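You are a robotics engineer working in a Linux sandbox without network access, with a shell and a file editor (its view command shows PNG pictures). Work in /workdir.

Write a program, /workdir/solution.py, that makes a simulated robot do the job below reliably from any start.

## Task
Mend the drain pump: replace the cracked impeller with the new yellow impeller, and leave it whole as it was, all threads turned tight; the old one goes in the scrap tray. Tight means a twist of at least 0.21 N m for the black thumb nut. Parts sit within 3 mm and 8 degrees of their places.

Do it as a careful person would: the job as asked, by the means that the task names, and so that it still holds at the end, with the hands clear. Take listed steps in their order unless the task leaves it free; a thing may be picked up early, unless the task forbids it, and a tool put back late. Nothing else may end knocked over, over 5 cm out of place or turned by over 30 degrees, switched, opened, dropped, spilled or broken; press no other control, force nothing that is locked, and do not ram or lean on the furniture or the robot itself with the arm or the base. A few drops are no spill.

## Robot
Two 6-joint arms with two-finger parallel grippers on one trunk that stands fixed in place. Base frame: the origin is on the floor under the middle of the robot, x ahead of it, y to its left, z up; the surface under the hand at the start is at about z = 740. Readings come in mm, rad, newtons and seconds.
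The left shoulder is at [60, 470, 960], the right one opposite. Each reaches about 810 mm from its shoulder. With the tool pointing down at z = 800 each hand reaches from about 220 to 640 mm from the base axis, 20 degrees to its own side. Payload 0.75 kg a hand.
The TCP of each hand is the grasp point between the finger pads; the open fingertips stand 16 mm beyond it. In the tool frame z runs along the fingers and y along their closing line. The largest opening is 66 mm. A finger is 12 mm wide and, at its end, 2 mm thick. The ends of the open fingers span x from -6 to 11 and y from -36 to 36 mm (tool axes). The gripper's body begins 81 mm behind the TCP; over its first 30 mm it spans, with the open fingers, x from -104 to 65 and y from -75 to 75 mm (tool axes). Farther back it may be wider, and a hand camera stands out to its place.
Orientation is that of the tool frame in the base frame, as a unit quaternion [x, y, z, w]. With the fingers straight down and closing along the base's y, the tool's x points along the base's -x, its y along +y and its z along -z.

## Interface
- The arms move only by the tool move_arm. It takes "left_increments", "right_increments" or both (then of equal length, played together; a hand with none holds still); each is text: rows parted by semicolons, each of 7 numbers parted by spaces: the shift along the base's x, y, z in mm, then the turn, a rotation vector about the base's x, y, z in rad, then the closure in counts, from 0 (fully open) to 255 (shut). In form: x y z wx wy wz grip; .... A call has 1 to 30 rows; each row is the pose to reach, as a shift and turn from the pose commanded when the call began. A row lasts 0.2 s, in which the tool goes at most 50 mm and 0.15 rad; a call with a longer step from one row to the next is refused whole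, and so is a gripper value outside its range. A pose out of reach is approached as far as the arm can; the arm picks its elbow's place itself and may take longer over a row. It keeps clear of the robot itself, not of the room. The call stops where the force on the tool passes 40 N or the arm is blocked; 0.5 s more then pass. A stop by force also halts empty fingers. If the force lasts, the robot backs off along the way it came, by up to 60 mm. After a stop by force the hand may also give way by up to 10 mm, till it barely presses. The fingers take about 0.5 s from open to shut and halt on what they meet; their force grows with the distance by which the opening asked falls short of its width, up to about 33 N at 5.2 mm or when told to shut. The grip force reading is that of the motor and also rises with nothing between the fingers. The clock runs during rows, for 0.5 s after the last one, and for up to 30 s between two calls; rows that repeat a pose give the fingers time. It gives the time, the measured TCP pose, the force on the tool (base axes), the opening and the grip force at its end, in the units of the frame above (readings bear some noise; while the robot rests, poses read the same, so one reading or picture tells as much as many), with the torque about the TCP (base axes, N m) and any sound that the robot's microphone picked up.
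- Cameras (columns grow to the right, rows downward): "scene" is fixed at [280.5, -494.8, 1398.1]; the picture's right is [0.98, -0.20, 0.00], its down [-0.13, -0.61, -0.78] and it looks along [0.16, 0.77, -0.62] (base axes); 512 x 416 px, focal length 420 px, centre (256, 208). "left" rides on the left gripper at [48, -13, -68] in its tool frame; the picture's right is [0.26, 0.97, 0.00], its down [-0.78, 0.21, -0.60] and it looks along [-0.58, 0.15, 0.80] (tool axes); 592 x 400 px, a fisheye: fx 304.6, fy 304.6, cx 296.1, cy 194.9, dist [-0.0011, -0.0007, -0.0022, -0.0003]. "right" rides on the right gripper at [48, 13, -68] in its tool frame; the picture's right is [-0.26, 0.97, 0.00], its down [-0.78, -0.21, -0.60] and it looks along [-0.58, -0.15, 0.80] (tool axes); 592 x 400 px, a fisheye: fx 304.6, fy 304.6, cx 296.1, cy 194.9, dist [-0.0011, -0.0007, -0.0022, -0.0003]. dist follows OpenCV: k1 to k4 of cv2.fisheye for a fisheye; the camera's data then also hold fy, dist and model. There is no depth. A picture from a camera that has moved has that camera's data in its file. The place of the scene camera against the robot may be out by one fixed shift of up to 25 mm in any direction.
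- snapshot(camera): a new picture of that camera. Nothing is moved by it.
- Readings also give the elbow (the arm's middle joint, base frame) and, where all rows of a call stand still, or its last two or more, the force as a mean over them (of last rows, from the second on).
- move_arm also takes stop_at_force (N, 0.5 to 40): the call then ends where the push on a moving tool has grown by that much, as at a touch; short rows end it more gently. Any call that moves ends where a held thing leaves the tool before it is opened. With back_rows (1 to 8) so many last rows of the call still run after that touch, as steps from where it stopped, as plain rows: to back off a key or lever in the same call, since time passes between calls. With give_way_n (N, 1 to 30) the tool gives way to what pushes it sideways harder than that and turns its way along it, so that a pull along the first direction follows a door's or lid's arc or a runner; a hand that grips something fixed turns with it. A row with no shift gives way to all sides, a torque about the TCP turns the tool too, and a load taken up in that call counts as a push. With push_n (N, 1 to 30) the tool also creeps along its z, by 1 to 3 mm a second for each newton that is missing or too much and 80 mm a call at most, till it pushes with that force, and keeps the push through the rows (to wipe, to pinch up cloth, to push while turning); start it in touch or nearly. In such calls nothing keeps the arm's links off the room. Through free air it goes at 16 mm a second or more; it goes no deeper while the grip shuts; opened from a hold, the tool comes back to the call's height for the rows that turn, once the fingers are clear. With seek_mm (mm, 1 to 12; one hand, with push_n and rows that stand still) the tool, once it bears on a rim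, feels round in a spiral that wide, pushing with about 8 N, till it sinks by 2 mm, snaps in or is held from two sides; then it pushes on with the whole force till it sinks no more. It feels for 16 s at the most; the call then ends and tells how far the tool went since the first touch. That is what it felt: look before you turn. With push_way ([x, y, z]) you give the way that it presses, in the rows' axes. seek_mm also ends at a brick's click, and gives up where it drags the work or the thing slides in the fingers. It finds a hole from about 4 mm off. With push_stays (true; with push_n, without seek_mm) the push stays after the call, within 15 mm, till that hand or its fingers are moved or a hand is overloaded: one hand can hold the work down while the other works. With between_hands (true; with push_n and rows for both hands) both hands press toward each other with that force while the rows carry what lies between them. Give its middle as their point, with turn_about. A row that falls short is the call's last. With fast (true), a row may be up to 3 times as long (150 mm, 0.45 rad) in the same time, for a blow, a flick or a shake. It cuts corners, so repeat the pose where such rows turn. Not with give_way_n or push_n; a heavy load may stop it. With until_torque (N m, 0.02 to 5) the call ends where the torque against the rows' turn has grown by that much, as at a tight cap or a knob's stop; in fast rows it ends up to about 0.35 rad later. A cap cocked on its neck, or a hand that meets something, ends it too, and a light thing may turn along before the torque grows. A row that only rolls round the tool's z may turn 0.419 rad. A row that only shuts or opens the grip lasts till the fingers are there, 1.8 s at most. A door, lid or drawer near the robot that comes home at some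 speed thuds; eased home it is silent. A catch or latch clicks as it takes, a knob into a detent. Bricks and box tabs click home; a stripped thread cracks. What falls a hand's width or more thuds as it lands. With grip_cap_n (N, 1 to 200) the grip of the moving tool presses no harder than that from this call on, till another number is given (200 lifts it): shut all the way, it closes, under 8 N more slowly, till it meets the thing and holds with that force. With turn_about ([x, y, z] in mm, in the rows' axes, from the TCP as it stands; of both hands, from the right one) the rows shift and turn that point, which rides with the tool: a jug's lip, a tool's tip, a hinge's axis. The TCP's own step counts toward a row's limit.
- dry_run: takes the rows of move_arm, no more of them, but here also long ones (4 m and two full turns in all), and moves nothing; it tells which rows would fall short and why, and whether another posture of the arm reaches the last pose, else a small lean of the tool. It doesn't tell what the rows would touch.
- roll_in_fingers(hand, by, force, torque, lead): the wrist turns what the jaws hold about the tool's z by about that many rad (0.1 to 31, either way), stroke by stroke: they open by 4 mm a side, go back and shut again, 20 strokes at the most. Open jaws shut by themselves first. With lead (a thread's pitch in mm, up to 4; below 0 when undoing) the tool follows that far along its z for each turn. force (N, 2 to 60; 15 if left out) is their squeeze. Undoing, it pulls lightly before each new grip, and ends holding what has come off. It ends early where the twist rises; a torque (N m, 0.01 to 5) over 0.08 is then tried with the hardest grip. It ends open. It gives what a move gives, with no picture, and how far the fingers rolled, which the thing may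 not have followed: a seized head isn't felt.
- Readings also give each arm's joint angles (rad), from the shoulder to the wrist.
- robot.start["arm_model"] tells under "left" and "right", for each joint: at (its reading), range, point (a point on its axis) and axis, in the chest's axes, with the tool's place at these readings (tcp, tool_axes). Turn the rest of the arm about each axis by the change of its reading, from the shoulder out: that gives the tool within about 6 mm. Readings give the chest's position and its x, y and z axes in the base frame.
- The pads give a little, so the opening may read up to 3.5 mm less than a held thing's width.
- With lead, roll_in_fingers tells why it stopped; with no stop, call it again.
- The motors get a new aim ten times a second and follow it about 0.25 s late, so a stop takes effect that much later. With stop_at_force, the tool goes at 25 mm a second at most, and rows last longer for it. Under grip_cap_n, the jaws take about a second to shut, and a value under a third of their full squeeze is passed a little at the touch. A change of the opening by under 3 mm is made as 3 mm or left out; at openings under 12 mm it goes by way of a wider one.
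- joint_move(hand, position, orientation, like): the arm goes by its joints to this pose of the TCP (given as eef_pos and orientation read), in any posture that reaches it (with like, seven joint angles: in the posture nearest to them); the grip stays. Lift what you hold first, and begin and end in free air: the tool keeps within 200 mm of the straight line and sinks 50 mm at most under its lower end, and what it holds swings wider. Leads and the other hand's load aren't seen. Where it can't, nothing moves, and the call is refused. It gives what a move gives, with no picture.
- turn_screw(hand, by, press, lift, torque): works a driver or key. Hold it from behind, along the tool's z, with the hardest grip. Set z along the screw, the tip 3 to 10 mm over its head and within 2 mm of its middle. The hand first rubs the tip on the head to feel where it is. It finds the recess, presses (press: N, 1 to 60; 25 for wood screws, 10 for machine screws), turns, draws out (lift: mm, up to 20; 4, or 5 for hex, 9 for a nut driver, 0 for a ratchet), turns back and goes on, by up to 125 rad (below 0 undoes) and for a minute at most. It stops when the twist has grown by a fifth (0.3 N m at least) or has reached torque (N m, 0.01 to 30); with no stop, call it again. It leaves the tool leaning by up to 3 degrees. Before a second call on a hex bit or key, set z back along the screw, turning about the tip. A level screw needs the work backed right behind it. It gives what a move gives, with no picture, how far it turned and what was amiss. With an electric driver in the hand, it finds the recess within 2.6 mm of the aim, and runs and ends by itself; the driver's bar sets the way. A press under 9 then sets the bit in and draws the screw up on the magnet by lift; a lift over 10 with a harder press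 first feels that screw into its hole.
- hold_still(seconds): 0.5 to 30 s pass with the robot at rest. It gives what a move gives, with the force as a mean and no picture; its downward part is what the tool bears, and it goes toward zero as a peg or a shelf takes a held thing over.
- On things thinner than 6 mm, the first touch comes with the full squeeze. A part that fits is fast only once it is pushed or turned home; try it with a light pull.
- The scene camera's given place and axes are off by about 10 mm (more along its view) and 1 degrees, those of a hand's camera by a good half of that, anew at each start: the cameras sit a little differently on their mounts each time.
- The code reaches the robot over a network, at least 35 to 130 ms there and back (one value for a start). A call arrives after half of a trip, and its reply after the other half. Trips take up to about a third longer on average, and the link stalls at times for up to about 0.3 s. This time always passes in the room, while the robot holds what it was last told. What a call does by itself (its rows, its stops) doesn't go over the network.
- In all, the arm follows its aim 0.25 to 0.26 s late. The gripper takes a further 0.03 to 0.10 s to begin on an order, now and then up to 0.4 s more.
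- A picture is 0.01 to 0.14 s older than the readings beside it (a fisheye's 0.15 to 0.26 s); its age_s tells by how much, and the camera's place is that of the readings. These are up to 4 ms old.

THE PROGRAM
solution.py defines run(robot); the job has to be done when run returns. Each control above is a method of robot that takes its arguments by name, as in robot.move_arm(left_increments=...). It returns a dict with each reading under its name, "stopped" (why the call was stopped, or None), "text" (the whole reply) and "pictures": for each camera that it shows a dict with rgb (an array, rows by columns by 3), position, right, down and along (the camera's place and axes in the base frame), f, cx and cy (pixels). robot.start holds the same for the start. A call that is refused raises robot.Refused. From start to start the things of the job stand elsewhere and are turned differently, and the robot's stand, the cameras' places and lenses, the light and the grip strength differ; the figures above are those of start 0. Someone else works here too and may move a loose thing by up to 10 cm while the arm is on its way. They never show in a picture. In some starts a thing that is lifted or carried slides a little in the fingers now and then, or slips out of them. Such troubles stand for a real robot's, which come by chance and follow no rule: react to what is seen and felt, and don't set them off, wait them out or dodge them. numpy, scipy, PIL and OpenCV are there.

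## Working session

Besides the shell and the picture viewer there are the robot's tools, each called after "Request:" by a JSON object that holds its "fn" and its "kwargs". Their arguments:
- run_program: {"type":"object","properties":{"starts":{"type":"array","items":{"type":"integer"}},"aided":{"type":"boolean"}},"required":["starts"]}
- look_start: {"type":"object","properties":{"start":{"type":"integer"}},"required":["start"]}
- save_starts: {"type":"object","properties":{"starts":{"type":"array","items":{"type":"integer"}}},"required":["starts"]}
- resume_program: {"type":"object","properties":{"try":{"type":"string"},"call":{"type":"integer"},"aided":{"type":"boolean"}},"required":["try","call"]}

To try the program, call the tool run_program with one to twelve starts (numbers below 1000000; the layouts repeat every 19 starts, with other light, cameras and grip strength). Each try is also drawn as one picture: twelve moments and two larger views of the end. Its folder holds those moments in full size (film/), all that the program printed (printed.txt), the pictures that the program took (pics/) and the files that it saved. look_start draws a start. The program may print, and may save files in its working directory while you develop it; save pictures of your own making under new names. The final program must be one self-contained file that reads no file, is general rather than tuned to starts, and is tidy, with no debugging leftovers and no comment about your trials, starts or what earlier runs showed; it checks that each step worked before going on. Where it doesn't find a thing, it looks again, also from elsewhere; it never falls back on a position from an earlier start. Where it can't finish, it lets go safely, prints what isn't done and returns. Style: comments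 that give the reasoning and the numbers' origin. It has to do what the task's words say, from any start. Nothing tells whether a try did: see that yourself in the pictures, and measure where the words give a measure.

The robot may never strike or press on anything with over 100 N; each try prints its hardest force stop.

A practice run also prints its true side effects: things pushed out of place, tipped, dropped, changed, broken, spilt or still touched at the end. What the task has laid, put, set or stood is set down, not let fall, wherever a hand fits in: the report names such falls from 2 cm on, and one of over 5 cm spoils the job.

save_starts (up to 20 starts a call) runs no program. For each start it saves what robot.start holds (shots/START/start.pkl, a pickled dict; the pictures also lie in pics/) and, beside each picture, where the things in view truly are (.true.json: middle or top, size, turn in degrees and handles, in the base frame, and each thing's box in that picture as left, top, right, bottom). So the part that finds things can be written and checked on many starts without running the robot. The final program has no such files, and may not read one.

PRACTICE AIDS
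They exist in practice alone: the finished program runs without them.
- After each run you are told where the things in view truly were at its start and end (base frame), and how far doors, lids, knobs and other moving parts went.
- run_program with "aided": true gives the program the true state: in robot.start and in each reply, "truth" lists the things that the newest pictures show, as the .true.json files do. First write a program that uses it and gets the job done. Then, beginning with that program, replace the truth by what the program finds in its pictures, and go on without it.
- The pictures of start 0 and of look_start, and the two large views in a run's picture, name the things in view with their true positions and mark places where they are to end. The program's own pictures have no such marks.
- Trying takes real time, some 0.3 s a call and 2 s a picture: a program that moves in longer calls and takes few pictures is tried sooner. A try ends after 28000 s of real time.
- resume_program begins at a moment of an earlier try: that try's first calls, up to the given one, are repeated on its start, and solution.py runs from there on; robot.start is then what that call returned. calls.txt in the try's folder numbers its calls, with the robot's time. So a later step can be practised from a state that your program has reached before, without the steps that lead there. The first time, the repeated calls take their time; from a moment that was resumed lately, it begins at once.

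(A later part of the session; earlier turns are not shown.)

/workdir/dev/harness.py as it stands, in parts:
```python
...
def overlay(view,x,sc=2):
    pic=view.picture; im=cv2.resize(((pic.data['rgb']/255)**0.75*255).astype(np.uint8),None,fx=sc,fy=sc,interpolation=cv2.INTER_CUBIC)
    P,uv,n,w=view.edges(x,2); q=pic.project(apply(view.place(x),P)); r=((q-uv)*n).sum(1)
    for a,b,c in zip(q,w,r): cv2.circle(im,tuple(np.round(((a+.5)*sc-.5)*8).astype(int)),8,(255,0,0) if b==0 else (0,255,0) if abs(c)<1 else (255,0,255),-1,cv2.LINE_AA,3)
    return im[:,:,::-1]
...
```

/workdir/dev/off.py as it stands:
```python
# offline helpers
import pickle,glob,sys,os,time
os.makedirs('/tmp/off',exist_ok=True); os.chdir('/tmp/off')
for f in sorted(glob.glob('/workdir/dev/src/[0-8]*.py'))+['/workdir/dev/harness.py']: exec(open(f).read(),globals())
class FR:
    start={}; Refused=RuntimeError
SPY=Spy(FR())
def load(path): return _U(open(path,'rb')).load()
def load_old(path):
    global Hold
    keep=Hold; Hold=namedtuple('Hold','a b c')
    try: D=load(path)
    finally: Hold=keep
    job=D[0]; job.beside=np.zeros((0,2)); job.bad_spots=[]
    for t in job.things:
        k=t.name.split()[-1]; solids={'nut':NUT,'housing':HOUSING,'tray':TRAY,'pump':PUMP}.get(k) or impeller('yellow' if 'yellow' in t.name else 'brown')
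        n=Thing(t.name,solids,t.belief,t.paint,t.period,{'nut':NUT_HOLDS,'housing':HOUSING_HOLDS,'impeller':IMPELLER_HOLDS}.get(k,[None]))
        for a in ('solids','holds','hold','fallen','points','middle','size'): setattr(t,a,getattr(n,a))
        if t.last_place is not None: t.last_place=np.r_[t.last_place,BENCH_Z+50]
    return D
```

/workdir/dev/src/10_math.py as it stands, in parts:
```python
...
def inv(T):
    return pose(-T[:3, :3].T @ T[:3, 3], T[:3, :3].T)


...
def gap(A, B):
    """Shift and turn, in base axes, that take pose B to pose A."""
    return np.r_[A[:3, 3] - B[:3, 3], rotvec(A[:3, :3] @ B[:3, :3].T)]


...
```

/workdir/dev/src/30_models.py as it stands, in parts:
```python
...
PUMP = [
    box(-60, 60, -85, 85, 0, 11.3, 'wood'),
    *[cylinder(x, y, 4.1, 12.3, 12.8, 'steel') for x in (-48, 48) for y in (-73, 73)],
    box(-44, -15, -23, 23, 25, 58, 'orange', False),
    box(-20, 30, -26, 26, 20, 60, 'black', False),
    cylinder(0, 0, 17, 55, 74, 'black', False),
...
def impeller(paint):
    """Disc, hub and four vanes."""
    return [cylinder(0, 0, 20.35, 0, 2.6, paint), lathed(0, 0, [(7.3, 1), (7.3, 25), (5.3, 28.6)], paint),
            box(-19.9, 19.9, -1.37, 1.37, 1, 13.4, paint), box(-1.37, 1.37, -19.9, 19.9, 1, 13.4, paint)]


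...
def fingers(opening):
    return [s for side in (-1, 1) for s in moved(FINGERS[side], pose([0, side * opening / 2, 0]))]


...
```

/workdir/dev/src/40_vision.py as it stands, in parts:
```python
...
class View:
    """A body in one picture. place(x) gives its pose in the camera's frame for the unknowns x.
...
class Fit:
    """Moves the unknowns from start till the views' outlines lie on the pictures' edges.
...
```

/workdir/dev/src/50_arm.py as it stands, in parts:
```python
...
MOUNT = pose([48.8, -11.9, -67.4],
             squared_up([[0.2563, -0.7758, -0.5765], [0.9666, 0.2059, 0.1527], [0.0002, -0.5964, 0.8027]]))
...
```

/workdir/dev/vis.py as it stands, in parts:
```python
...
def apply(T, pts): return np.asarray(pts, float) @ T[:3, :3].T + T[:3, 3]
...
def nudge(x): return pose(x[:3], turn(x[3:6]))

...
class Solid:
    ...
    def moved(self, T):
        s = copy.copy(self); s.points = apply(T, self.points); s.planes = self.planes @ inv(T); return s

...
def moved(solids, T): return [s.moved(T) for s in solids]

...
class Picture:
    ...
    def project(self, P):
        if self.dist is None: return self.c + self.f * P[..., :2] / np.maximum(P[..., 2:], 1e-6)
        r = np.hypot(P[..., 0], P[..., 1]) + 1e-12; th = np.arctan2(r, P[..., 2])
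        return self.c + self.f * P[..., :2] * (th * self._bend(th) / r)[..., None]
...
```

```bash
cd /workdir/dev && cat src/50_arm.py
```

```text
# ----------------------------------------------------------------------------- the arms

JOINTS = [0, 1, 3, 4, 5, 6]            # the third of the seven readings is a dummy
OPEN = 66.0
MM_PER_RAD = np.array([1, 1, 1, 200, 200, 200.0])      # a turn weighs as it moves the tool, 200 mm from the wrist
# How far a joint's command must lead before the joint follows, and how far it sags, at 450 mm of reach. These and
# the stiffness are measured as command less reading; the sag is only a first guess, which each long move corrects.
BAND = np.array([4.5, 13, 8, 2, 1, 4]) / 1000
SAG = np.array([0, -18, -8, 0, 0, 0]) / 1000
STIFFNESS = np.array([195, 195, 195, 45, 45, 20]) * 1000.0      # N mm per rad that a blocked joint lags
MOST_LEAD = np.array([0.05, 0.09, 0.07, 0.05, 0.05, 0.05])      # with more, the robot takes the arm for blocked
TOUCH = 7.0                             # N: friction alone reads up to 5 N going up or down
# The readings' errors act like offsets of the six joints, a shift, and a small rest that is local to a posture.
# Their spreads add up to the "some millimetres and 2 to 6 degrees" of the robot's description.
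LASTING_ERROR = [0.02, 0.01, 0.015, 0.045, 0.03, 0.045, 4, 4, 6]
LOCAL_ERROR = [0.5, 0.5, 0.5, 0.002, 0.002, 0.002]
# The left hand camera in tool axes, as the pictures' data give it; the right one is its mirror image.
MOUNT = pose([48.8, -11.9, -67.4],
             squared_up([[0.2563, -0.7758, -0.5765], [0.9666, 0.2059, 0.1527], [0.0002, -0.5964, 0.8027]]))


class Trouble(Exception):
    """A step did not go as it should; the text says what was seen or felt."""


class Stopped(Trouble):
    """The robot has cut a move short."""


def counts(opening):
    return int(round(255 * (1 - opening / OPEN)))


class Chain:
    """An arm's kinematics, from robot.start['arm_model']."""

    def __init__(self, model, chest):
        self.zero, self.range = np.array(model['at'])[JOINTS], np.array(model['range'])[JOINTS]
        self.axes = unit(np.array(model['axis'])[JOINTS]) @ chest[:3, :3].T
        self.points = apply(chest, np.array(model['point'])[JOINTS])
        self.tool = chest @ pose(model['tcp'], squared_up(np.array(model['tool_axes']).T))
        self.shoulder = self.points[1]
        self.hand_length = np.linalg.norm(self.tool[:3, 3] - self.points[4])
        upper = self.points[2] - self.shoulder
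        self.stretch = np.linalg.norm(upper) + np.linalg.norm(self.points[4] - self.points[2])
        # The upper arm's least elevation, 0.02 rad short of the shoulder joint's end.
        elevation = np.arctan2(upper[2], upper @ np.cross(self.axes[1], UP))
        self.lowest = elevation - (self.range[1, 1] - self.zero[1]) + 0.02

    def forward(self, q):
        """The tool's pose and its Jacobian."""
        T, axes, points = np.eye(4), [], []
        for axis, point, angle in zip(self.axes, self.points, q - self.zero):
            axes.append(T[:3, :3] @ axis)
            points.append(apply(T, point))
            R = turn(axis * angle)
            T = T @ pose(point - R @ point, R)
        T = T @ self.tool
        return T, np.vstack([np.cross(axes, T[:3, 3] - np.array(points)).T, np.transpose(axes)])

    def inverse(self, T, q, hold=0.0):
        """Joint angles for pose T, next to q; hold (mm per rad) keeps them near q where T says little."""
        seed = q = np.array(q, float)
        for _ in range(40):
            F, J = self.forward(q)
            J = J * MM_PER_RAD[:, None]
            pull = J.T @ (gap(T, F) * MM_PER_RAD) + hold ** 2 * (seed - q)
            step = np.linalg.solve(J.T @ J + np.eye(6) * (9 + hold ** 2), pull)
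            q = q + step / max(1, np.abs(step).max() / 0.3)
            if np.abs(step).max() < 2e-5:
                break
        return q

    def slack(self, T):
        """How far the wrist stays inside the arm's reach at this tool pose; for a low wrist the elbow has to bend."""
        wrist = T[:3, 3] - self.hand_length * T[:3, 2] - self.shoulder
        return self.stretch * np.cos(max(0, self.lowest - np.arcsin(unit(wrist)[2]))) - np.linalg.norm(wrist)

    def posture(self, T):
        """Joint angles for pose T with the elbow up and the last joint within half a turn of its middle."""
        q = np.array([0, 0.5, 1.3, 0, 1.35, 0])               # hand down at mid reach
        swing = wrap(bearing(T[:3, 3] - self.shoulder) - bearing(self.points[4] - self.shoulder))
        q[0] = self.zero[0] + self.axes[0, 2] * swing
        F, J = self.forward(q)
        q[5] = rotvec(T[:3, :3] @ F[:3, :3].T) @ J[3:, 5]
        q = self.inverse(T, q)
        q[5] = wrap(q[5])
        return q


class Arm:
    """Moves a hand to true poses, making up for the readings' errors and the joints' friction."""

    def __init__(self, robot, side, belief):
        self.robot, self.side, self.belief = robot, side, belief
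        start = robot.start
        chest = pose(start['chest position'], squared_up(np.transpose(start['chest axes'])))
        self.chain = Chain(start['arm_model'][side], chest)
        self.mount = MOUNT if side == 'left' else np.diag([1, -1, 1, 1.0]) @ MOUNT @ np.diag([-1, 1, 1, 1.0])
        self.eye = self.mount                                   # where the camera truly sits
        self.lasting, self.local = side + ' lasting', side + ' local'
        belief.forget(self.lasting, LASTING_ERROR)
        belief.forget(self.local, LOCAL_ERROR)
        self.grip, self.held, self.sag = 0, None, SAG
        self.take(start)
        self.aim, self.last_seen = self.q, self.read

    def take(self, reply):
        """Notes a reply's readings, with the joint angles made to agree with the pose."""
        side = self.side
        self.reply = reply
        self.read = pose(reply[side + '_eef_pos'], Rotation.from_quat(reply[side + '_orientation']).as_matrix())
        self.q = self.chain.inverse(self.read, np.array(reply[side + '_joint angles'])[JOINTS], hold=80)
        self.width = reply[side + '_gripper_width']
        self.force = np.array(reply.get(side + '_mean force', reply[side + '_force']))
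        self.torque = np.array(reply[side + '_torque'])
        return reply

    def load(self, q):
        """Sag and friction of the two lifting joints grow with the reach."""
        reach = np.linalg.norm((self.chain.forward(q)[0][:3, 3] - self.chain.shoulder)[:2]) / 450
        return np.array([1, reach, reach, 1, 1, 1])

    def easy(self, q):
        """The command that holds the arm at q without pushing."""
        return q + self.sag * self.load(q)

    def sync(self):
        """Rows count from the commanded pose, which no reading gives. A move by joints sets it to a known one."""
        self.aim = self.easy(self.q)
        T = self.chain.forward(self.aim)[0]
        try:
            self.take(self.robot.joint_move(hand=self.side, position=T[:3, 3].tolist(),
                                            orientation=Rotation.from_matrix(T[:3, :3]).as_quat().tolist(),
                                            like=list(self.reply[self.side + '_joint angles'])))
        except self.robot.Refused:
            self.aim = self.q                                   # as a stop leaves it

    def error_map(self, q):
        """Matrix from the lasting and local errors to the tool's shift and turn in this posture."""
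        return np.hstack([self.chain.forward(q)[1], np.eye(6)[:, :3], np.eye(6)])

    def error(self, q):
        return self.error_map(q) @ np.r_[self.belief[self.lasting], self.belief[self.local]]

    @property
    def tool(self):
        """The tool's true pose."""
        return offset(self.read, self.error(self.q))

    def tool_at(self, q):
        return offset(self.chain.forward(q)[0], self.error(q))

    def joints_for(self, T, seed=None):
        """The joint readings at which the tool is truly at T."""
        q = self.chain.posture(T) if seed is None else seed
        for _ in range(2):
            q = self.chain.inverse(offset(T, -self.error(q)), q)
        return q

    def spare_reach(self, T):
        """By how much a true pose is within reach, beyond 4 mm that keep the elbow bent."""
        return self.chain.slack(pose(-self.belief[self.lasting][6:]) @ T) - 4

    def reaches(self, T):
        """Whether the arm gets to a true pose with every joint short of its ends and the wrist well bent."""
        if self.spare_reach(T) < 2:
            return False
        q = self.joints_for(T)
        spare = np.minimum(q - self.chain.range[:, 0], self.chain.range[:, 1] - q) - [0.1, 0.01, 0.1, 0.1, 0.1, 0.2]
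        return spare.min() > 0 and q[4] > 0.25 and np.linalg.norm(gap(self.tool_at(q), T) * MM_PER_RAD) < 1

    def eased(self, T, point=(0, 0, 0)):
        """Pose T, leaned toward the shoulder about this point of the tool as far as the reach needs."""
        pivot = pose(apply(T, point))
        axis = unit(np.cross(T[:3, 3] - self.chain.shoulder, UP))
        for lean in np.arange(0, 0.7, 0.005):
            leaned = pivot @ pose(R=turn(lean * axis)) @ inv(pivot) @ T
            if self.spare_reach(leaned) >= 0:
                return leaned
        raise Trouble('the place is out of reach')

    def facing(self, p, roll=0.0):
        """The pose at p with the fingers down and the last joint at about this angle."""
        return pose(p, turn((bearing(p - self.chain.shoulder) + roll) * UP) @ DOWN)

    def play(self, aims, grip=None):
        """Commands these joint angles, one row each, in as many calls as they need."""
        grip, aims = self.grip if grip is None else grip, np.array(aims)
        # Lifting a leaning hand bends the wrist far; it is kept short of its end.
        aims[:, 4] = np.minimum(aims[:, 4], self.chain.range[4, 1] - 0.04)
        for k in range(0, len(aims), 30):
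            start, rows = self.chain.forward(self.aim)[0], [np.zeros(7)]
            for aim in aims[k:k + 30]:
                row = np.r_[gap(self.chain.forward(aim)[0], start), grip]
                if np.linalg.norm(row[3:6] - rows[-1][3:6]) > 3:   # past half a turn the rotation vector flips over
                    row[3:6] -= 2 * np.pi * unit(row[3:6])
                rows.append(row)
            text = '; '.join('%.2f %.2f %.2f %.5f %.5f %.5f %d' % tuple(row) for row in rows[1:])
            reply = self.take(self.robot.move_arm(**{self.side + '_increments': text}))
            self.aim, self.grip = aim, grip
            why = reply['stopped'] or ('a pose was out of reach' if 'out of reach' in reply['text'] else None)
            if why:
                self.sync()
            self.check_grip()
            if why:
                raise Stopped(why)

    def check_grip(self):
        """Jaws that have shut further than any part is thick have lost it."""
        if self.held and self.width < 4:
            thing, self.held = self.held, None
            thing.lose(fallen=True)
            raise Trouble('the %s slipped out of the fingers' % thing.name)

    def sweep(self, aims, rest=0, grip=None):
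        """Like play, with rows put in where a step would come near the 50 mm or 0.15 rad that a row may have."""
        rows = [self.aim]
        for aim in aims:
            step = gap(self.chain.forward(aim)[0], self.chain.forward(rows[-1])[0])
            n = int(np.ceil(max(np.linalg.norm(step[:3]) / 44, np.linalg.norm(step[3:]) / 0.14,
                                abs(aim - rows[-1])[5] / 1.5, 1e-6)))
            rows += list(np.linspace(rows[-1], aim, n + 1)[1:])
        self.play(rows[1:] + rows[-1:] * rest, grip)

    def follow(self, path):
        """Takes the joints along a path through free air, leading each by its friction band in the way that it goes."""
        aims, way, anchor, turned_back = [], np.zeros(6), self.q, self.q
        lead = np.clip(self.aim - self.easy(self.q), -BAND - 0.008, BAND + 0.008)
        for q in path:
            moving = np.abs(q - anchor) > 0.004
            turned_back = np.where(moving & (np.sign(q - anchor) != way), anchor, turned_back)
            way, anchor = np.where(moving, np.sign(q - anchor), way), np.where(moving, q, anchor)
            aims.append(self.easy(q) + np.where(way, way * BAND * self.load(q), lead))
        self.sweep(aims)
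        # A joint that has come a good way rests at the edge of its band; what is left over is sag.
        rest = (self.aim - self.easy(self.q)) / self.load(self.q) - way * BAND
        self.sag = self.sag + np.where(way * (self.q - turned_back) > 0.012, 0.5 * np.clip(rest, -0.012, 0.012), 0)

    def line(self, T, step=36.0, start=None, near=False):
        """Joint path on which the TCP goes straight to T while the joints share out the turn."""
        start = self.q if start is None else start
        goal = self.joints_for(T, start if near else None)
        A, B = self.chain.forward(start)[0], self.chain.forward(goal)[0]
        n = int(np.ceil(max(np.linalg.norm(B[:3, 3] - A[:3, 3]) / step, np.abs(goal - start).max() / 0.125,
                            np.linalg.norm(gap(B, A)[3:]) / 0.125, 1e-6)))
        path = []
        for t in np.arange(1, n) / n:
            q = start + t * (goal - start)
            between = pose(A[:3, 3] + t * (B[:3, 3] - A[:3, 3]), self.chain.forward(q)[0][:3, :3])
            path.append(self.chain.inverse(between, q) if self.chain.slack(between) > 3 else q)
        return path + [goal]

    def go(self, T, point=(0, 0, 0), step=10.0):
        """A short, slow move."""
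        self.follow(self.line(self.eased(T, point), step, near=True))

    def wrist_step(self, T, point, miss):
        """The turn of the last three joints that shifts a point of the tool by miss and brings the yaw to T's."""
        J = self.chain.forward(self.q)[1][:, 3:]
        J = np.vstack([(J[:3] + np.cross(J[3:].T, T[:3, :3] @ point).T)[:2], J[5]])
        return np.r_[0, 0, 0, np.linalg.solve(J, np.r_[miss[:2], gap(T, self.tool)[5]])]

    def settle(self, T, point=(0, 0, 0), within=0.8, height=1.5):
        """Corrects till this point of the tool is in place; the wrist has the least friction and does the last bit."""
        T = self.eased(T, point)
        for count in range(12):
            miss, spin = apply(T, point) - apply(self.tool, point), gap(T, self.tool)[3:]
            ease = 1 + 0.06 * count                             # or it would hunt at the edge of a bound
            posed = abs(miss[2]) < height * ease and np.linalg.norm(spin[:2]) < 0.02 * ease
            if posed and abs(spin[2]) < 0.02 * ease and np.linalg.norm(miss[:2]) < within * ease:
                return
            if posed and np.linalg.norm(miss[:2]) < 2.5:
                step = self.wrist_step(T, point, miss)
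            else:
                step = self.joints_for(T, self.q) - self.q
            # The command is added to, so a joint that sticks is soon pulled along.
            way = np.sign(step) * (np.abs(step) > 0.002)
            slack = np.maximum(0.6 * BAND * self.load(self.q) - way * (self.aim - self.easy(self.q)), 0)
            self.sweep([self.aim + 0.8 * step + way * slack], rest=1)
        if np.linalg.norm(apply(T, point) - apply(self.tool, point)) > 2 + 2 * height:
            raise Trouble('the hand does not get to its place')

    def slide(self, distance, limit, point=(0, 0, 0), chunk=6.0):
        """Goes straight up (below zero: down) in steps, against a force of up to limit. True if it got all the way."""
        start, sense, trim, effort = self.tool, np.sign(distance), np.zeros(6), 0.0
        lead, moving, felt = self.aim - self.easy(self.q), True, 0.0
        for _ in range(60):
            gone = sense * (apply(self.tool, point) - apply(start, point))[2]
            if gone > abs(distance) - 1:
                return True
            if felt > max(TOUCH, limit - 2) and (not moving or limit <= TOUCH) or effort > limit + 12:
                return False
            if felt < TOUCH:
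                # In free air a joint that this motion turns is led by its band, and the wrist takes out any drift.
                step = min(chunk, abs(distance) - gone)
                here, q = (self.joints_for(self.eased(raised(start, sense * d), point), self.q)
                           for d in (gone, gone + step))
                miss = apply(start, point) - apply(self.tool, point)
                trim = np.clip(trim + 0.6 * self.wrist_step(start, point, miss) * [0, 0, 0, 1, 1, 0], -0.015, 0.015)
                turned = np.abs(q - here) > 0.0004 * step
                aim = self.easy(q) + np.where(turned, np.sign(q - here) * BAND * self.load(q), lead) + trim
                effort = 0.0 if moving and effort > TOUCH else effort + 1.5 * (not moving)
            else:
                # Against a resistance each joint leads by just what a force along the way takes, so nothing is canted.
                aim = self.easy(self.q)
                effort = max(effort + 3 * (not moving), min(felt + 4, limit))
            push = np.clip(sense * effort * self.chain.forward(self.q)[1][2] / STIFFNESS, -MOST_LEAD, MOST_LEAD)
            before = self.read[2, 3]
            try:
                self.sweep([(self.aim + aim + push) / 2, aim + push], rest=2)
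            except Stopped:
                return False
            moving, felt = sense * (self.read[2, 3] - before) > 0.5, -sense * self.force[2]
        return False

    def relax(self):
        """Takes off any push, slowly enough that the hand does not rebound."""
        self.sweep(np.linspace(self.aim, self.easy(self.q), 5)[1:])

    def jaws(self, opening):
        """Opens or shuts the jaws to this width."""
        # The big joints go to the middle of their friction bands, or a jolt would start them.
        aim = self.aim + (self.easy(self.q) - self.aim) * [0.7, 0.7, 0.7, 0, 0, 0]
        self.sweep([aim], rest=1, grip=counts(opening))

    def roll(self, angle, lift=0.0):
        """Turns the last joint to this angle; the others only follow a thread's lead."""
        aim = np.r_[self.chain.inverse(raised(self.chain.forward(self.aim)[0], lift), self.aim)[:5], angle]
        self.play(np.linspace(self.aim, aim, int(abs(angle - self.aim[5]) / 0.4) + 2)[1:])

    def snapshot(self):
        """A picture and the tool's pose as read. The wait lets the picture, up to 0.26 s old, catch up."""
        self.take(self.robot.hold_still(seconds=0.5))
        self.check_grip()
        picture = Picture(self.robot.snapshot(camera=self.side)['pictures'][self.side])
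        travel = np.linalg.norm(gap(self.read, self.last_seen) * MM_PER_RAD)
        self.belief.forget(self.local, LOCAL_ERROR, keep=0.9 * np.exp(-travel / 80))
        self.last_seen = self.read
        return picture

    def calibrate(self):
        """Finds where the camera truly sits from the fingers' outlines at three openings."""
        def place(x):
            return inv(pose(x[:3]) @ self.mount @ pose(R=turn(x[3:])))

        views = []
        for opening in (20, 42, OPEN):
            self.jaws(opening)
            picture = self.snapshot()
            views.append(View(picture, fingers(self.width), place))
        mean, root = np.zeros(6), np.diag([5, 5, 5, 0.01, 0.01, 0.01])
        fit = Fit(views, search(views[-1:], mean, root)[0], mean, root, (20, 12, 8, 5, 3, 2, 2))
        # An edge is bound to show only against the bench; the tray or the floor beyond may be as dark as a finger.
        backed = 0
        for view in views:
            _, uv, normal, _ = view.outline(fit.x)
            u, v = (uv + 4 * normal).round().astype(int).T
            backed += view.picture.painted('bench')[v, u].sum()
        if fit.share < (0.5 if fit.count > 0.92 * backed else 0.75):
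            return False
        self.eye = inv(place(fit.x))
        return True
```

```bash
cd /workdir/dev && sed -i "s/if \"look left -> ('\" not in l/if \"look left ->  ('\" not in l/" t35.py && python3 t35.py '05[1256]' '04?'; sed -n '/step 6/,$p' ../runs/056_start69/log.txt | grep -v "lead\|^  #" | cut -c1-230 | sed -n 60,170p
```

```text
yellow impeller 29 belief-truth mean [0.3 0.2 1.8] sd [0.7 0.3 0.7] local [ 0.4 -0.1 30.6] [0.6 0.1 1. ] corr z -0.46
41 x0.2 z2.4 l30.7  41 x0.5 z1.5 l29.9  60 x0.2 z1.3 l30.9  61 x0.8 z1.8 l31.5  62 x0.5 z1.6 l30.4  63 x0.3 z1.9 l30.3  64 x-0.9 z1.5 l31.6  65 x0.3 z1.8 l29.0  66 x0.6 z1.8 l31.9  41 x-1.0 z1.2 l30.1  58 x0.3 z2.1 l31.1  67 x-0.2 z1.9 l29.4  68 x0.5 z2.1 l30.6  69 x2.5 z5.2 l28.2
pump housing 15 belief-truth mean [-0.2  0.2  0.5] sd [0.4 0.3 0.4] local [-0.1 -0.  52.1] [0.6 0.1 0.8] corr z -0.19
nut 37 belief-truth mean [ 0.1 -0.2 -0.2] sd [0.5 0.4 0.5] local [-0.2  0.  22.6] [0.6 0.1 0.8] corr z 0.15
> #271 (1) travel left  ->  
    fit/0273_094 share 0.95 n 54 surprise 0.4
    meas yellow impeller change [-0.02 -0.02  0.04] [ 0.13  0.15 -0.41] at [594.11 376.54 786.68] [ 0.07  0.01 76.51] in hand [-1.52  0.02 29.77] [-18.01  -3.78 125.6 ]
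    fit/0273_095 share 0.95 n 55 surprise 0.3
    fit/0273_096 share 0.93 n 52 surprise 0.3
    fit/0273_097 share 0.95 n 55 surprise 0.2
    fit/0273_098 share 0.90 n 52 surprise 0.3
    fit/0273_099 share 0.93 n 54 surprise 0.2
    fit/0273_100 share 0.93 n 53 surprise 0.2
    fit/0273_101 share 0.93 n 52 surprise 0.2
    fit/0273_102 share 0.91 n 52 surprise 0.4
    fit/0273_103 share 0.93 n 55 surprise 0.3
    fit/0273_104 share 0.88 n 52 surprise 0.5
    fit/0273_105 share 0.92 n 55 surprise 0.4
    fit/0273_106 share 0.89 n 51 surprise 0.3
    fit/0273_107 share 0.90 n 52 surprise 0.3
    fit/0273_108 share 0.82 n 47 surprise 0.3
    fit/0273_109 share 0.90 n 54 surprise 0.3
    fit/0273_110 share 0.80 n 47 surprise 0.3
    fit/0273_111 share 0.86 n 50 surprise 0.3
    meas pump FAILED
> #273 (2) look left ->  ('yellow impeller', 'local', array([-1.5,  0. , 29.8]), array([-18.,  -4., 125.]), 'rel', array([100.6, 223.6, -35.3]), [('yellow im', [590.0, 372.0, 797.0], -64.0, 5), ('cracked i', [406.0, -120.0, 758.0]
> #274 (1) travel left  ->  
> #276 (1) slide -15.4 7.0  -> False (array([ 1.6 , -0.13,  8.42]), array([591.1, 368.8, 774.4]))
> #279 (5) lower left 740.0 ->  
> #279 (9) put_down left  ->  
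> #280 (1) travel left  ->  
    fit/0283_112 share 0.93 n 39 surprise 2.4
    fit/0283_113 share 0.93 n 39 surprise 2.4
    meas pump FAILED
    meas pump FAILED
> #283 (2) look left ->  
    fit/0283_114 share 0.88 n 38 surprise 0.4
    meas yellow impeller change [-1.43 -0.83 -0.21] [ 0.   -0.02  0.  ] at [596.12 373.81 740.04] [-0.   -0.   94.71]
> #283 (0) refind left  yellow impeller -> True (array([596.1, 373.8, 740. ]), 95, [('yellow im', [591.0, 370.0, 754.0], -47.0, 0), ('cracked i', [406.0, -120.0, 758.0], -147.0, 0)])
> plan left cost 0.1 hold 0 lean 0 inhand 0 [ 0.2  0.9  1.1 -0.   1.1  0.4] 0.1s
> #284 (1) travel left  ->  
    meas pump FAILED
> #287 (2) look left ->  
    fit/0287_115 share 0.75 n 52 surprise 1.1
    fit/0287_116 share 0.75 n 52 surprise 1.1
    meas yellow impeller FAILED
    meas yellow impeller FAILED
    fit/0287_117 share 1.00 n 68 surprise 1.2
    fit/0287_118 share 1.00 n 67 surprise 1.9
    fit/0287_119 share 0.78 n 54 surprise 1.2
    fit/0287_120 share 0.77 n 55 surprise 1.3
> #287 (0) find left  yellow impeller -> True (array([596. , 374.5, 740.1]), 44, [('yellow im', [591.0, 370.0, 754.0], -47.0, 0), ('cracked i', [406.0, -120.0, 758.0], -147.0, 0)])
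> #287 (0) refind left  yellow impeller -> True (array([596. , 374.5, 740.1]), 44, [('yellow im', [591.0, 370.0, 754.0], -47.0, 0), ('cracked i', [406.0, -120.0, 758.0], -147.0, 0)])
> plan left cost 0.3 hold 0 lean 0 inhand 0 [ 0.2  0.9  1.1 -0.   1.1 -0.5] 0.1s
> #288 (1) travel left  ->  
    meas pump FAILED
> #291 (2) look left ->  
    fit/0291_121 share 1.00 n 71 surprise 1.3
    meas yellow impeller change [-1.95 -1.4  -0.69] [ 0.   -0.03  0.05] at [596.33 372.22 740.21] [-0.02 -0.02 43.48]
> #291 (0) refind left  yellow impeller -> True (array([596.3, 372.2, 740.2]), 43, [('yellow im', [591.0, 370.0, 754.0], -47.0, 0), ('cracked i', [406.0, -120.0, 758.0], -147.0, 0)])
> plan left cost 0.3 hold 0 lean 0 inhand 0 [ 0.2  0.9  1.1 -0.   1.2 -0.5] 0.2s
    meas pump FAILED
> #294 (2) look left ->  
    fit/0294_122 share 0.99 n 70 surprise 0.5
    meas yellow impeller change [ 0.15 -0.08 -0.09] [-0.03 -0.09  0.23] at [596.16 372.27 740.23] [-0.07 -0.05 43.25]
> #297 (3) settle   ->  [-0.4  0.6 -0.9]
> #298 (7) grip left yellow impeller  ->  
    fit/0301_123 share 0.93 n 67 surprise 2.7
    meas yellow impeller change [-0.33  0.02 -2.79] [ 0.31  0.02 -0.01] at [596.38 370.15 768.7 ] [-0.58  0.14 43.24] in hand [ 1.13  0.24 29.62] [ -0.82   0.3  -90.16]
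    fit/0301_124 share 0.94 n 65 surprise 0.7
    fit/0301_125 share 0.87 n 62 surprise 0.9
    fit/0301_126 share 0.88 n 61 surprise 0.9
    fit/0301_127 share 0.85 n 58 surprise 0.6
    fit/0301_128 share 0.88 n 61 surprise 0.7
    fit/0301_129 share 0.84 n 58 surprise 0.6
    fit/0301_130 share 0.85 n 58 surprise 0.6
    fit/0301_131 share 0.83 n 59 surprise 0.7
    fit/0301_132 share 0.83 n 59 surprise 0.6
    fit/0301_133 share 0.82 n 55 surprise 0.6
    fit/0301_134 share 0.83 n 58 surprise 0.6
    fit/0301_135 share 0.86 n 60 surprise 0.7
    fit/0301_136 share 0.83 n 57 surprise 0.5
    fit/0301_137 share 0.89 n 59 surprise 0.6
    fit/0301_138 share 0.81 n 54 surprise 0.5
    fit/0301_139 share 0.86 n 59 surprise 0.4
    fit/0301_140 share 0.76 n 55 surprise 0.5
    fit/0301_141 share 0.89 n 54 surprise 3.4
    meas pump change [-2.78  0.9  -0.73] [ 0.02 -0.06 -0.19] at [494.36 152.74 739.75] [ 0.11 -0.01  0.12]
> #301 (2) look left ->  ('yellow impeller', 'local', array([ 1.2,  0.2, 29.2]), array([ -1.,   0., -90.]), 'rel', array([101.7, 217.7, -53.4]), [('yellow im', [593.0, 367.0, 780.0], -46.0, 1), ('cracked i', [406.0, -120.0, 758.0]
> #301 (22) pick yellow impeller ->  
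> #302 (1) travel left  ->  
    fit/0304_142 share 0.90 n 64 surprise 1.3
    meas yellow impeller change [ 0.13 -0.13 -0.59] [ 0.02  0.04 -0.08] at [494.4  150.56 867.33] [  0.28   0.33 -89.64] in hand [ 1.32  0.08 28.66] [ -0.64   0.15 -90.23]
    fit/0304_143 share 0.91 n 60 surprise 0.7
    fit/0304_144 share 0.84 n 57 surprise 0.7
    fit/0304_145 share 0.87 n 60 surprise 0.9
    fit/0304_146 share 0.77 n 51 surprise 0.6
    fit/0304_147 share 0.81 n 54 surprise 0.6
    fit/0304_148 share 0.78 n 53 surprise 0.7
    fit/0304_149 share 0.75 n 48 surprise 0.6
    fit/0304_150 share 0.77 n 54 surprise 0.7
    fit/0304_151 share 0.70 n 47 surprise 0.6
    fit/0304_152 share 0.74 n 50 surprise 0.6
    fit/0304_153 share 0.69 n 47 surprise 0.8
    fit/0304_154 share 0.74 n 52 surprise 0.6
    fit/0304_155 share 0.68 n 45 surprise 0.7
    fit/0304_156 share 0.73 n 48 surprise 0.6
    fit/0304_157 share 0.67 n 45 surprise 0.8
    fit/0304_158 share 0.74 n 48 surprise 0.7
    fit/0304_159 share 0.73 n 49 surprise 0.8
    fit/0304_160 share 0.99 n 236 surprise 6.0
    meas pump change [-3.36  1.29  0.15] [-0.12 -0.18 -0.02] at [494.29 152.78 739.74] [0.1  0.   0.11]
> #304 (2) look left ->  ('yellow impeller', 'local', array([ 1.4,  0. , 28.4]), array([ -1.,   0., -90.]), 'rel', array([ 3.1, -0.9, 46. ]), [('yellow im', [491.0, 148.0, 877.0], -179.0, 0), ('cracked i', [406.0, -120.0, 758.0], 
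    fit/0307_161 share 0.90 n 60 surprise 0.4
    meas yellow impeller change [ 0.06 -0.02 -0.11] [ 0.01  0.02 -0.07] at [492.71 151.72 842.16] [ -0.03   0.08 -89.81] in hand [ 1.49  0.02 28.26] [ -0.66   0.23 -90.4 ]
```

```bash
cd /workdir/dev && ls ../runs/056_start69/obs | tr '\n' ' ' | cut -c1-1500; cat > t36.py <<'E'
exec(open('/workdir/dev/off.py').read())
ims=[]
for run,n in (('056_start69','0307'),('056_start69','0301'),('056_start68',None),('056_start67',None)):
    fs=sorted(glob.glob('/workdir/runs/%s/obs/*.pkl'%run))
    O=[(f,pickle.load(open(f,'rb'))) for f in fs if n is None or n in f.split('/')[-1][:4]]
    O=[(f,o) for f,o in O if o['thing']=='yellow impeller' and o['held']]
    f,o=O[0] if n else O[-2]
    pic=Picture(o['pic']); T=o['poses']['yellow impeller']
    v=View(pic,impeller('yellow'),lambda x:T,[],moved(fingers(o['width']),inv(o['eye'])))
    im=overlay(v,np.zeros(6),4); c=pic.project(apply(T,[0,0,10]))*4
    x,y=c.astype(int); ims.append(im[max(0,y-330):y+330,x-330:x+330]); print(f,gap(o['eye'],MOUNT)[:3],np.degrees(gap(o['eye'],MOUNT)[3:]),pic.f)
cv2.imwrite('/tmp/a.png',np.vstack([np.hstack(ims[:2]),np.hstack(ims[2:])]))
E
python3 t36.py
```

```text
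0030_015.pkl 0033_016.pkl 0036_017.pkl 0040_019.pkl 0043_020.pkl 0079_021.pkl 0079_022.pkl 0091_024.pkl 0094_025.pkl 0140_028.pkl 0140_029.pkl 0151_030.pkl 0154_031.pkl 0166_034.pkl 0178_035.pkl 0181_036.pkl 0204_039.pkl 0215_042.pkl 0215_043.pkl 0219_044.pkl 0219_045.pkl 0222_046.pkl 0229_047.pkl 0232_048.pkl 0235_055.pkl 0235_057.pkl 0238_058.pkl 0238_059.pkl 0241_060.pkl 0241_061.pkl 0252_062.pkl 0257_063.pkl 0257_064.pkl 0261_067.pkl 0264_068.pkl 0270_074.pkl 0273_094.pkl 0283_114.pkl 0291_121.pkl 0294_122.pkl 0301_123.pkl 0301_141.pkl 0304_142.pkl 0304_160.pkl 0307_161.pkl 0307_179.pkl 0322_180.pkl 0322_198.pkl 0336_199.pkl 0336_217.pkl 0343_218.pkl 0356_236.pkl 0360_237.pkl 0363_238.pkl 0368_239.pkl 0368_257.pkl 0371_258.pkl 0371_276.pkl 0374_277.pkl 0374_295.pkl 0400_296.pkl 0400_314.pkl 0410_315.pkl 0410_333.pkl 0420_334.pkl 0420_352.pkl 0431_357.pkl 0431_375.pkl 0443_376.pkl 0443_377.pkl 
/workdir/runs/056_start69/obs/0307_161.pkl [  2.15  -0.13 -15.79] [-0.24  0.81 -0.28] [304.6 304.6]
/workdir/runs/056_start69/obs/0301_123.pkl [  2.15  -0.13 -15.79] [-0.24  0.81 -0.28] [304.6 304.6]
/workdir/runs/056_start68/obs/0230_086.pkl [-10.22  -1.62   8.57] [-0.24 -0.39  0.17] [304.6 304.6]
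/workdir/runs/056_start67/obs/0281_129.pkl [-4.17 -4.18  1.66] [-0.59  0.77 -0.25] [304.6 304.6]
```

View /tmp/a.png

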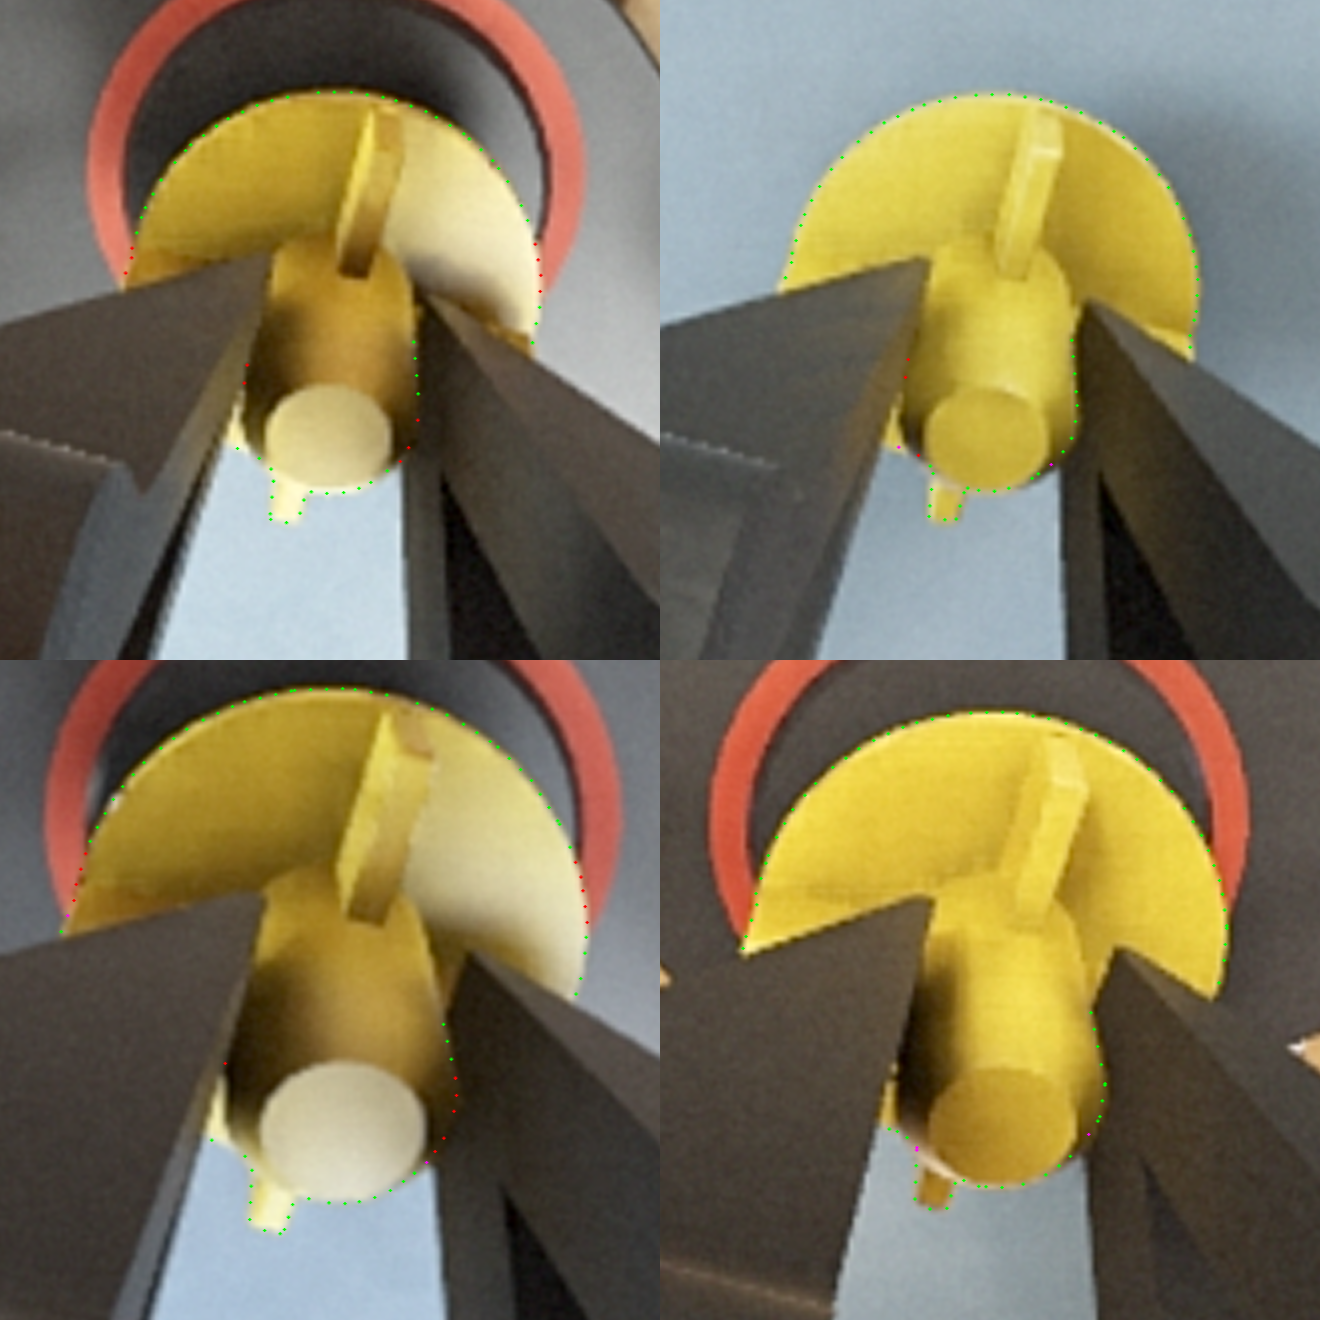

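```bash
cd /workdir/dev && cat > t37.py <<'E'
import os; os.environ['NOFIT']='1'
exec(open('/workdir/dev/off.py').read())
for d in sorted(glob.glob('/workdir/runs/05[156]_start*')):
    fs=sorted(glob.glob(d+'/finds/*yellow*.pkl'))
    job,arm,pd,th,truth=load(fs[-1])
    print(d[-11:],[(t['name'][:8],t.get('size')) for t in truth or [] if 'imp' in t['name']],'eye',gap(job.left.eye,MOUNT)[:3].round(1),pd['f'],pd['cx'],pd['cy'],pd.get('dist'))
E
python3 t37.py
```

```text
051_start43 [] eye [ 0.8  1.1 -2.2] 304.6 296.1 194.9 [-0. -0. -0. -0.]
051_start44 [] eye [  4.  -10.8  -0.2] 304.6 296.1 194.9 [-0. -0. -0. -0.]
051_start45 [] eye [ 1.7 -4.9 -4.4] 304.6 296.1 194.9 [-0. -0. -0. -0.]
051_start46 [] eye [ 0.4 -5.7 -7.1] 304.6 296.1 194.9 [-0. -0. -0. -0.]
051_start47 [] eye [  0.7   3.7 -10.6] 304.6 296.1 194.9 [-0. -0. -0. -0.]
051_start48 [] eye [-7.9  5.9  4.1] 304.6 296.1 194.9 [-0. -0. -0. -0.]
055_start41 [('yellow i', [41.0, 41.0, 29.0]), ('cracked ', [41.0, 41.0, 29.0])] eye [1.1 0.7 3.4] 304.6 296.1 194.9 [-0. -0. -0. -0.]
055_start60 [('yellow i', [41.0, 41.0, 29.0]), ('cracked ', [41.0, 41.0, 29.0])] eye [-1.3 -2.7 -5.4] 304.6 296.1 194.9 [-0. -0. -0. -0.]
055_start61 [('yellow i', [41.0, 41.0, 29.0]), ('cracked ', [41.0, 41.0, 29.0])] eye [-3.4  0.6  8.5] 304.6 296.1 194.9 [-0. -0. -0. -0.]
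055_start62 [('yellow i', [41.0, 41.0, 29.0]), ('cracked ', [41.0, 41.0, 29.0])] eye [-0.3 -6.7 -2.8] 304.6 296.1 194.9 [-0. -0. -0. -0.]
055_start63 [('yellow i', [41.0, 41.0, 29.0]), ('cracked ', [41.0, 41.0, 29.0])] eye [-4.3 -3.  -2.5] 304.6 296.1 194.9 [-0. -0. -0. -0.]
055_start64 [('yellow i', [41.0, 41.0, 29.0])] eye [-5.1 -3.   1.3] 304.6 296.1 194.9 [-0. -0. -0. -0.]
055_start65 [('yellow i', [41.0, 41.0, 29.0]), ('cracked ', [41.0, 41.0, 29.0])] eye [ -1.2   3.  -11.5] 304.6 296.1 194.9 [-0. -0. -0. -0.]
055_start66 [('yellow i', [41.0, 41.0, 29.0]), ('cracked ', [41.0, 41.0, 29.0])] eye [ 1.2 -1.8 -5.3] 304.6 296.1 194.9 [-0. -0. -0. -0.]
056_start41 [('yellow i', [41.0, 41.0, 29.0]), ('cracked ', [41.0, 41.0, 29.0])] eye [1.1 0.7 3.4] 304.6 296.1 194.9 [-0. -0. -0. -0.]
056_start58 [('yellow i', [41.0, 41.0, 29.0]), ('cracked ', [41.0, 41.0, 29.0])] eye [ 3.7 -5.1 -4. ] 304.6 296.1 194.9 [-0. -0. -0. -0.]
056_start61 [('yellow i', [41.0, 41.0, 29.0])] eye [-3.4  0.6  8.5] 304.6 296.1 194.9 [-0. -0. -0. -0.]
056_start67 [('yellow i', [41.0, 41.0, 29.0]), ('cracked ', [41.0, 41.0, 29.0])] eye [-4.2 -4.2  1.7] 304.6 296.1 194.9 [-0. -0. -0. -0.]
056_start68 [('yellow i', [41.0, 41.0, 29.0]), ('cracked ', [41.0, 41.0, 29.0])] eye [-10.2  -1.6   8.6] 304.6 296.1 194.9 [-0. -0. -0. -0.]
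056_start69 [('yellow i', [41.0, 41.0, 29.0]), ('cracked ', [41.0, 41.0, 29.0])] eye [  2.2  -0.1 -15.8] 304.6 296.1 194.9 [-0. -0. -0. -0.]
```

```bash
cd /workdir/dev && cat > t38.py <<'E'
import os; os.environ['NOFIT']='1'
exec(open('/workdir/dev/off.py').read())
for d in sorted(glob.glob('/workdir/runs/05[56]_start*')):
    fs=sorted(glob.glob(d+'/obs/*.pkl')); out=[]
    for f in fs:
        o=pickle.load(open(f,'rb'))
        if o['thing']!='yellow impeller' or 'yellow impeller' in o['seated']: continue
        T=o['poses']['yellow impeller']
        if np.linalg.norm(T[:3,3])>140: continue
        pic=Picture(o['pic'])
        others=moved(PUMP,o['poses']['pump'])
        v=View(pic,impeller('yellow'),lambda x:T@nudge(x),others,moved(fingers(o['width']),inv(o['eye'])))
        fit=Fit([v],np.zeros(6),np.zeros(6),np.diag([5,5,5,.002,.002,.02]),(4,3,2,2,2))
        L=o['eye']@T@nudge(fit.x)
        out.append('%s%s %.1f(%.1f)'%(f.split('/')[-1][:4],'h' if o['held'] else 'b',L[2,3],fit.x[2]))
    print(d[-11:],'  '.join(out[:8]))
E
python3 t38.py; grep -n "^  #29[5-9]\|^  #30[0-8]" ../runs/056_start69/log.txt | cut -c1-200
```

```text
055_start41 0261b 59.2(0.4)  0264b 30.8(-0.1)  0271h 30.6(-0.5)  0275h 29.9(0.1)  0278h 29.7(0.2)  0298h 28.9(-0.1)
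055_start60 0245b 33.1(0.3)  0251h 31.2(0.1)  0255h 30.7(0.4)  0258h 30.7(0.3)  0284h 31.2(-0.3)
055_start61 0237b 58.4(0.4)  0240b 31.9(0.1)  0244h 32.1(-0.1)  0248h 31.5(0.3)  0251h 31.5(0.0)  0272h 31.3(0.0)
055_start62 0245b 58.8(0.1)  0248b 33.2(-0.1)  0253h 30.9(-0.1)  0256h 30.1(0.5)  0259h 30.1(0.3)  0280h 28.4(-0.1)
055_start63 0240b 57.5(0.5)  0243b 33.6(0.3)  0248h 30.8(0.3)  0251h 30.0(0.6)  0254h 29.9(0.4)  0276h 28.6(0.8)
055_start64 0239b 42.2(0.3)  0242b 27.2(0.0)  0246h 27.1(0.0)  0249h 27.3(-0.0)  0267b 58.8(0.3)  0270b 32.0(-0.0)  0276h 31.9(0.0)  0279h 31.6(0.1)
055_start65 0252b 29.8(0.5)  0258h 29.6(0.1)  0261h 28.6(0.7)  0264h 28.7(0.4)  0284h 28.2(0.5)
055_start66 0235b 63.0(-0.7)  0238b 36.1(-1.1)  0245h 33.8(-0.1)  0248h 33.6(-0.0)  0266b 32.2(-0.1)  0273h 32.4(-0.0)  0276h 31.4(0.6)  0279h 31.3(0.5)
056_start41 0240b 57.9(0.8)  0243b 33.4(-0.1)  0249h 30.4(0.1)  0252h 30.2(0.1)  0255h 30.1(0.0)  0279h 28.8(0.5)
056_start58 0251b 33.3(0.1)  0256h 31.9(0.0)  0259h 31.1(0.5)  0262h 31.0(0.1)  0282h 31.4(-0.3)
056_start61 
056_start67 0241b 53.3(0.1)  0244b 31.3(-0.0)  0249h 31.5(-0.1)  0252h 31.5(0.0)  0267b 60.8(0.3)  0270b 33.8(0.2)  0275h 29.8(0.0)  0278h 29.4(0.2)
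056_start68 0215b 59.5(0.7)  0218b 31.9(0.2)  0224h 31.3(-0.0)  0227h 30.5(0.3)  0230h 30.6(0.1)  0252h 28.4(1.4)
056_start69 0264b 28.5(4.2)  0270h 29.7(0.2)  0273h 29.9(-0.1)  0294b 28.8(3.8)  0301h 29.1(0.5)  0304h 28.0(0.6)  0307h 28.0(0.2)  0322h 27.7(0.4)
795:  #295 453.6 move_arm l  p[593.1, 371.3, 770.3] w33.8 g0.0 F[3.1, 0.1, 4.3] T[0.0, 0.05, 0.07]  
797:  #296 454.6 move_arm l  p[593.3, 371.0, 770.0] w33.8 g0.0 F[5.0, 0.1, 4.5] T[0.03, 0.15, 0.03]  
799:  #297 455.6 move_arm l  p[593.5, 369.3, 770.2] w34.0 g0.1 F[7.7, -0.7, 5.5] T[0.14, 0.02, 0.09]  
802:  #298 456.6 move_arm l  p[593.3, 368.5, 770.2] w14.0 g33.1 F[2.2, 0.0, 1.5] T[0.12, 0.02, 0.09]  
805:  #299 457.8 move_arm l  p[593.9, 367.3, 795.6] w14.0 g32.9 F[-0.3, 0.4, -4.2] T[0.01, -0.07, -0.02]  
830:  #302 465.1 move_arm l  p[491.0, 150.4, 893.0] w14.0 g32.8 F[1.4, -1.1, 1.7] T[0.1, 0.0, 0.09]  
855:  #305 468.2 move_arm l  p[487.1, 151.3, 867.5] w14.0 g32.5 F[1.7, -0.9, 2.9] T[0.08, 0.05, 0.09]  
879:  #308 470.9 move_arm l  p[486.3, 152.6, 867.2] w14.0 g33.4 F[-8.2, 5.5, 2.1] T[-0.13, -0.08, 0.13]  
```

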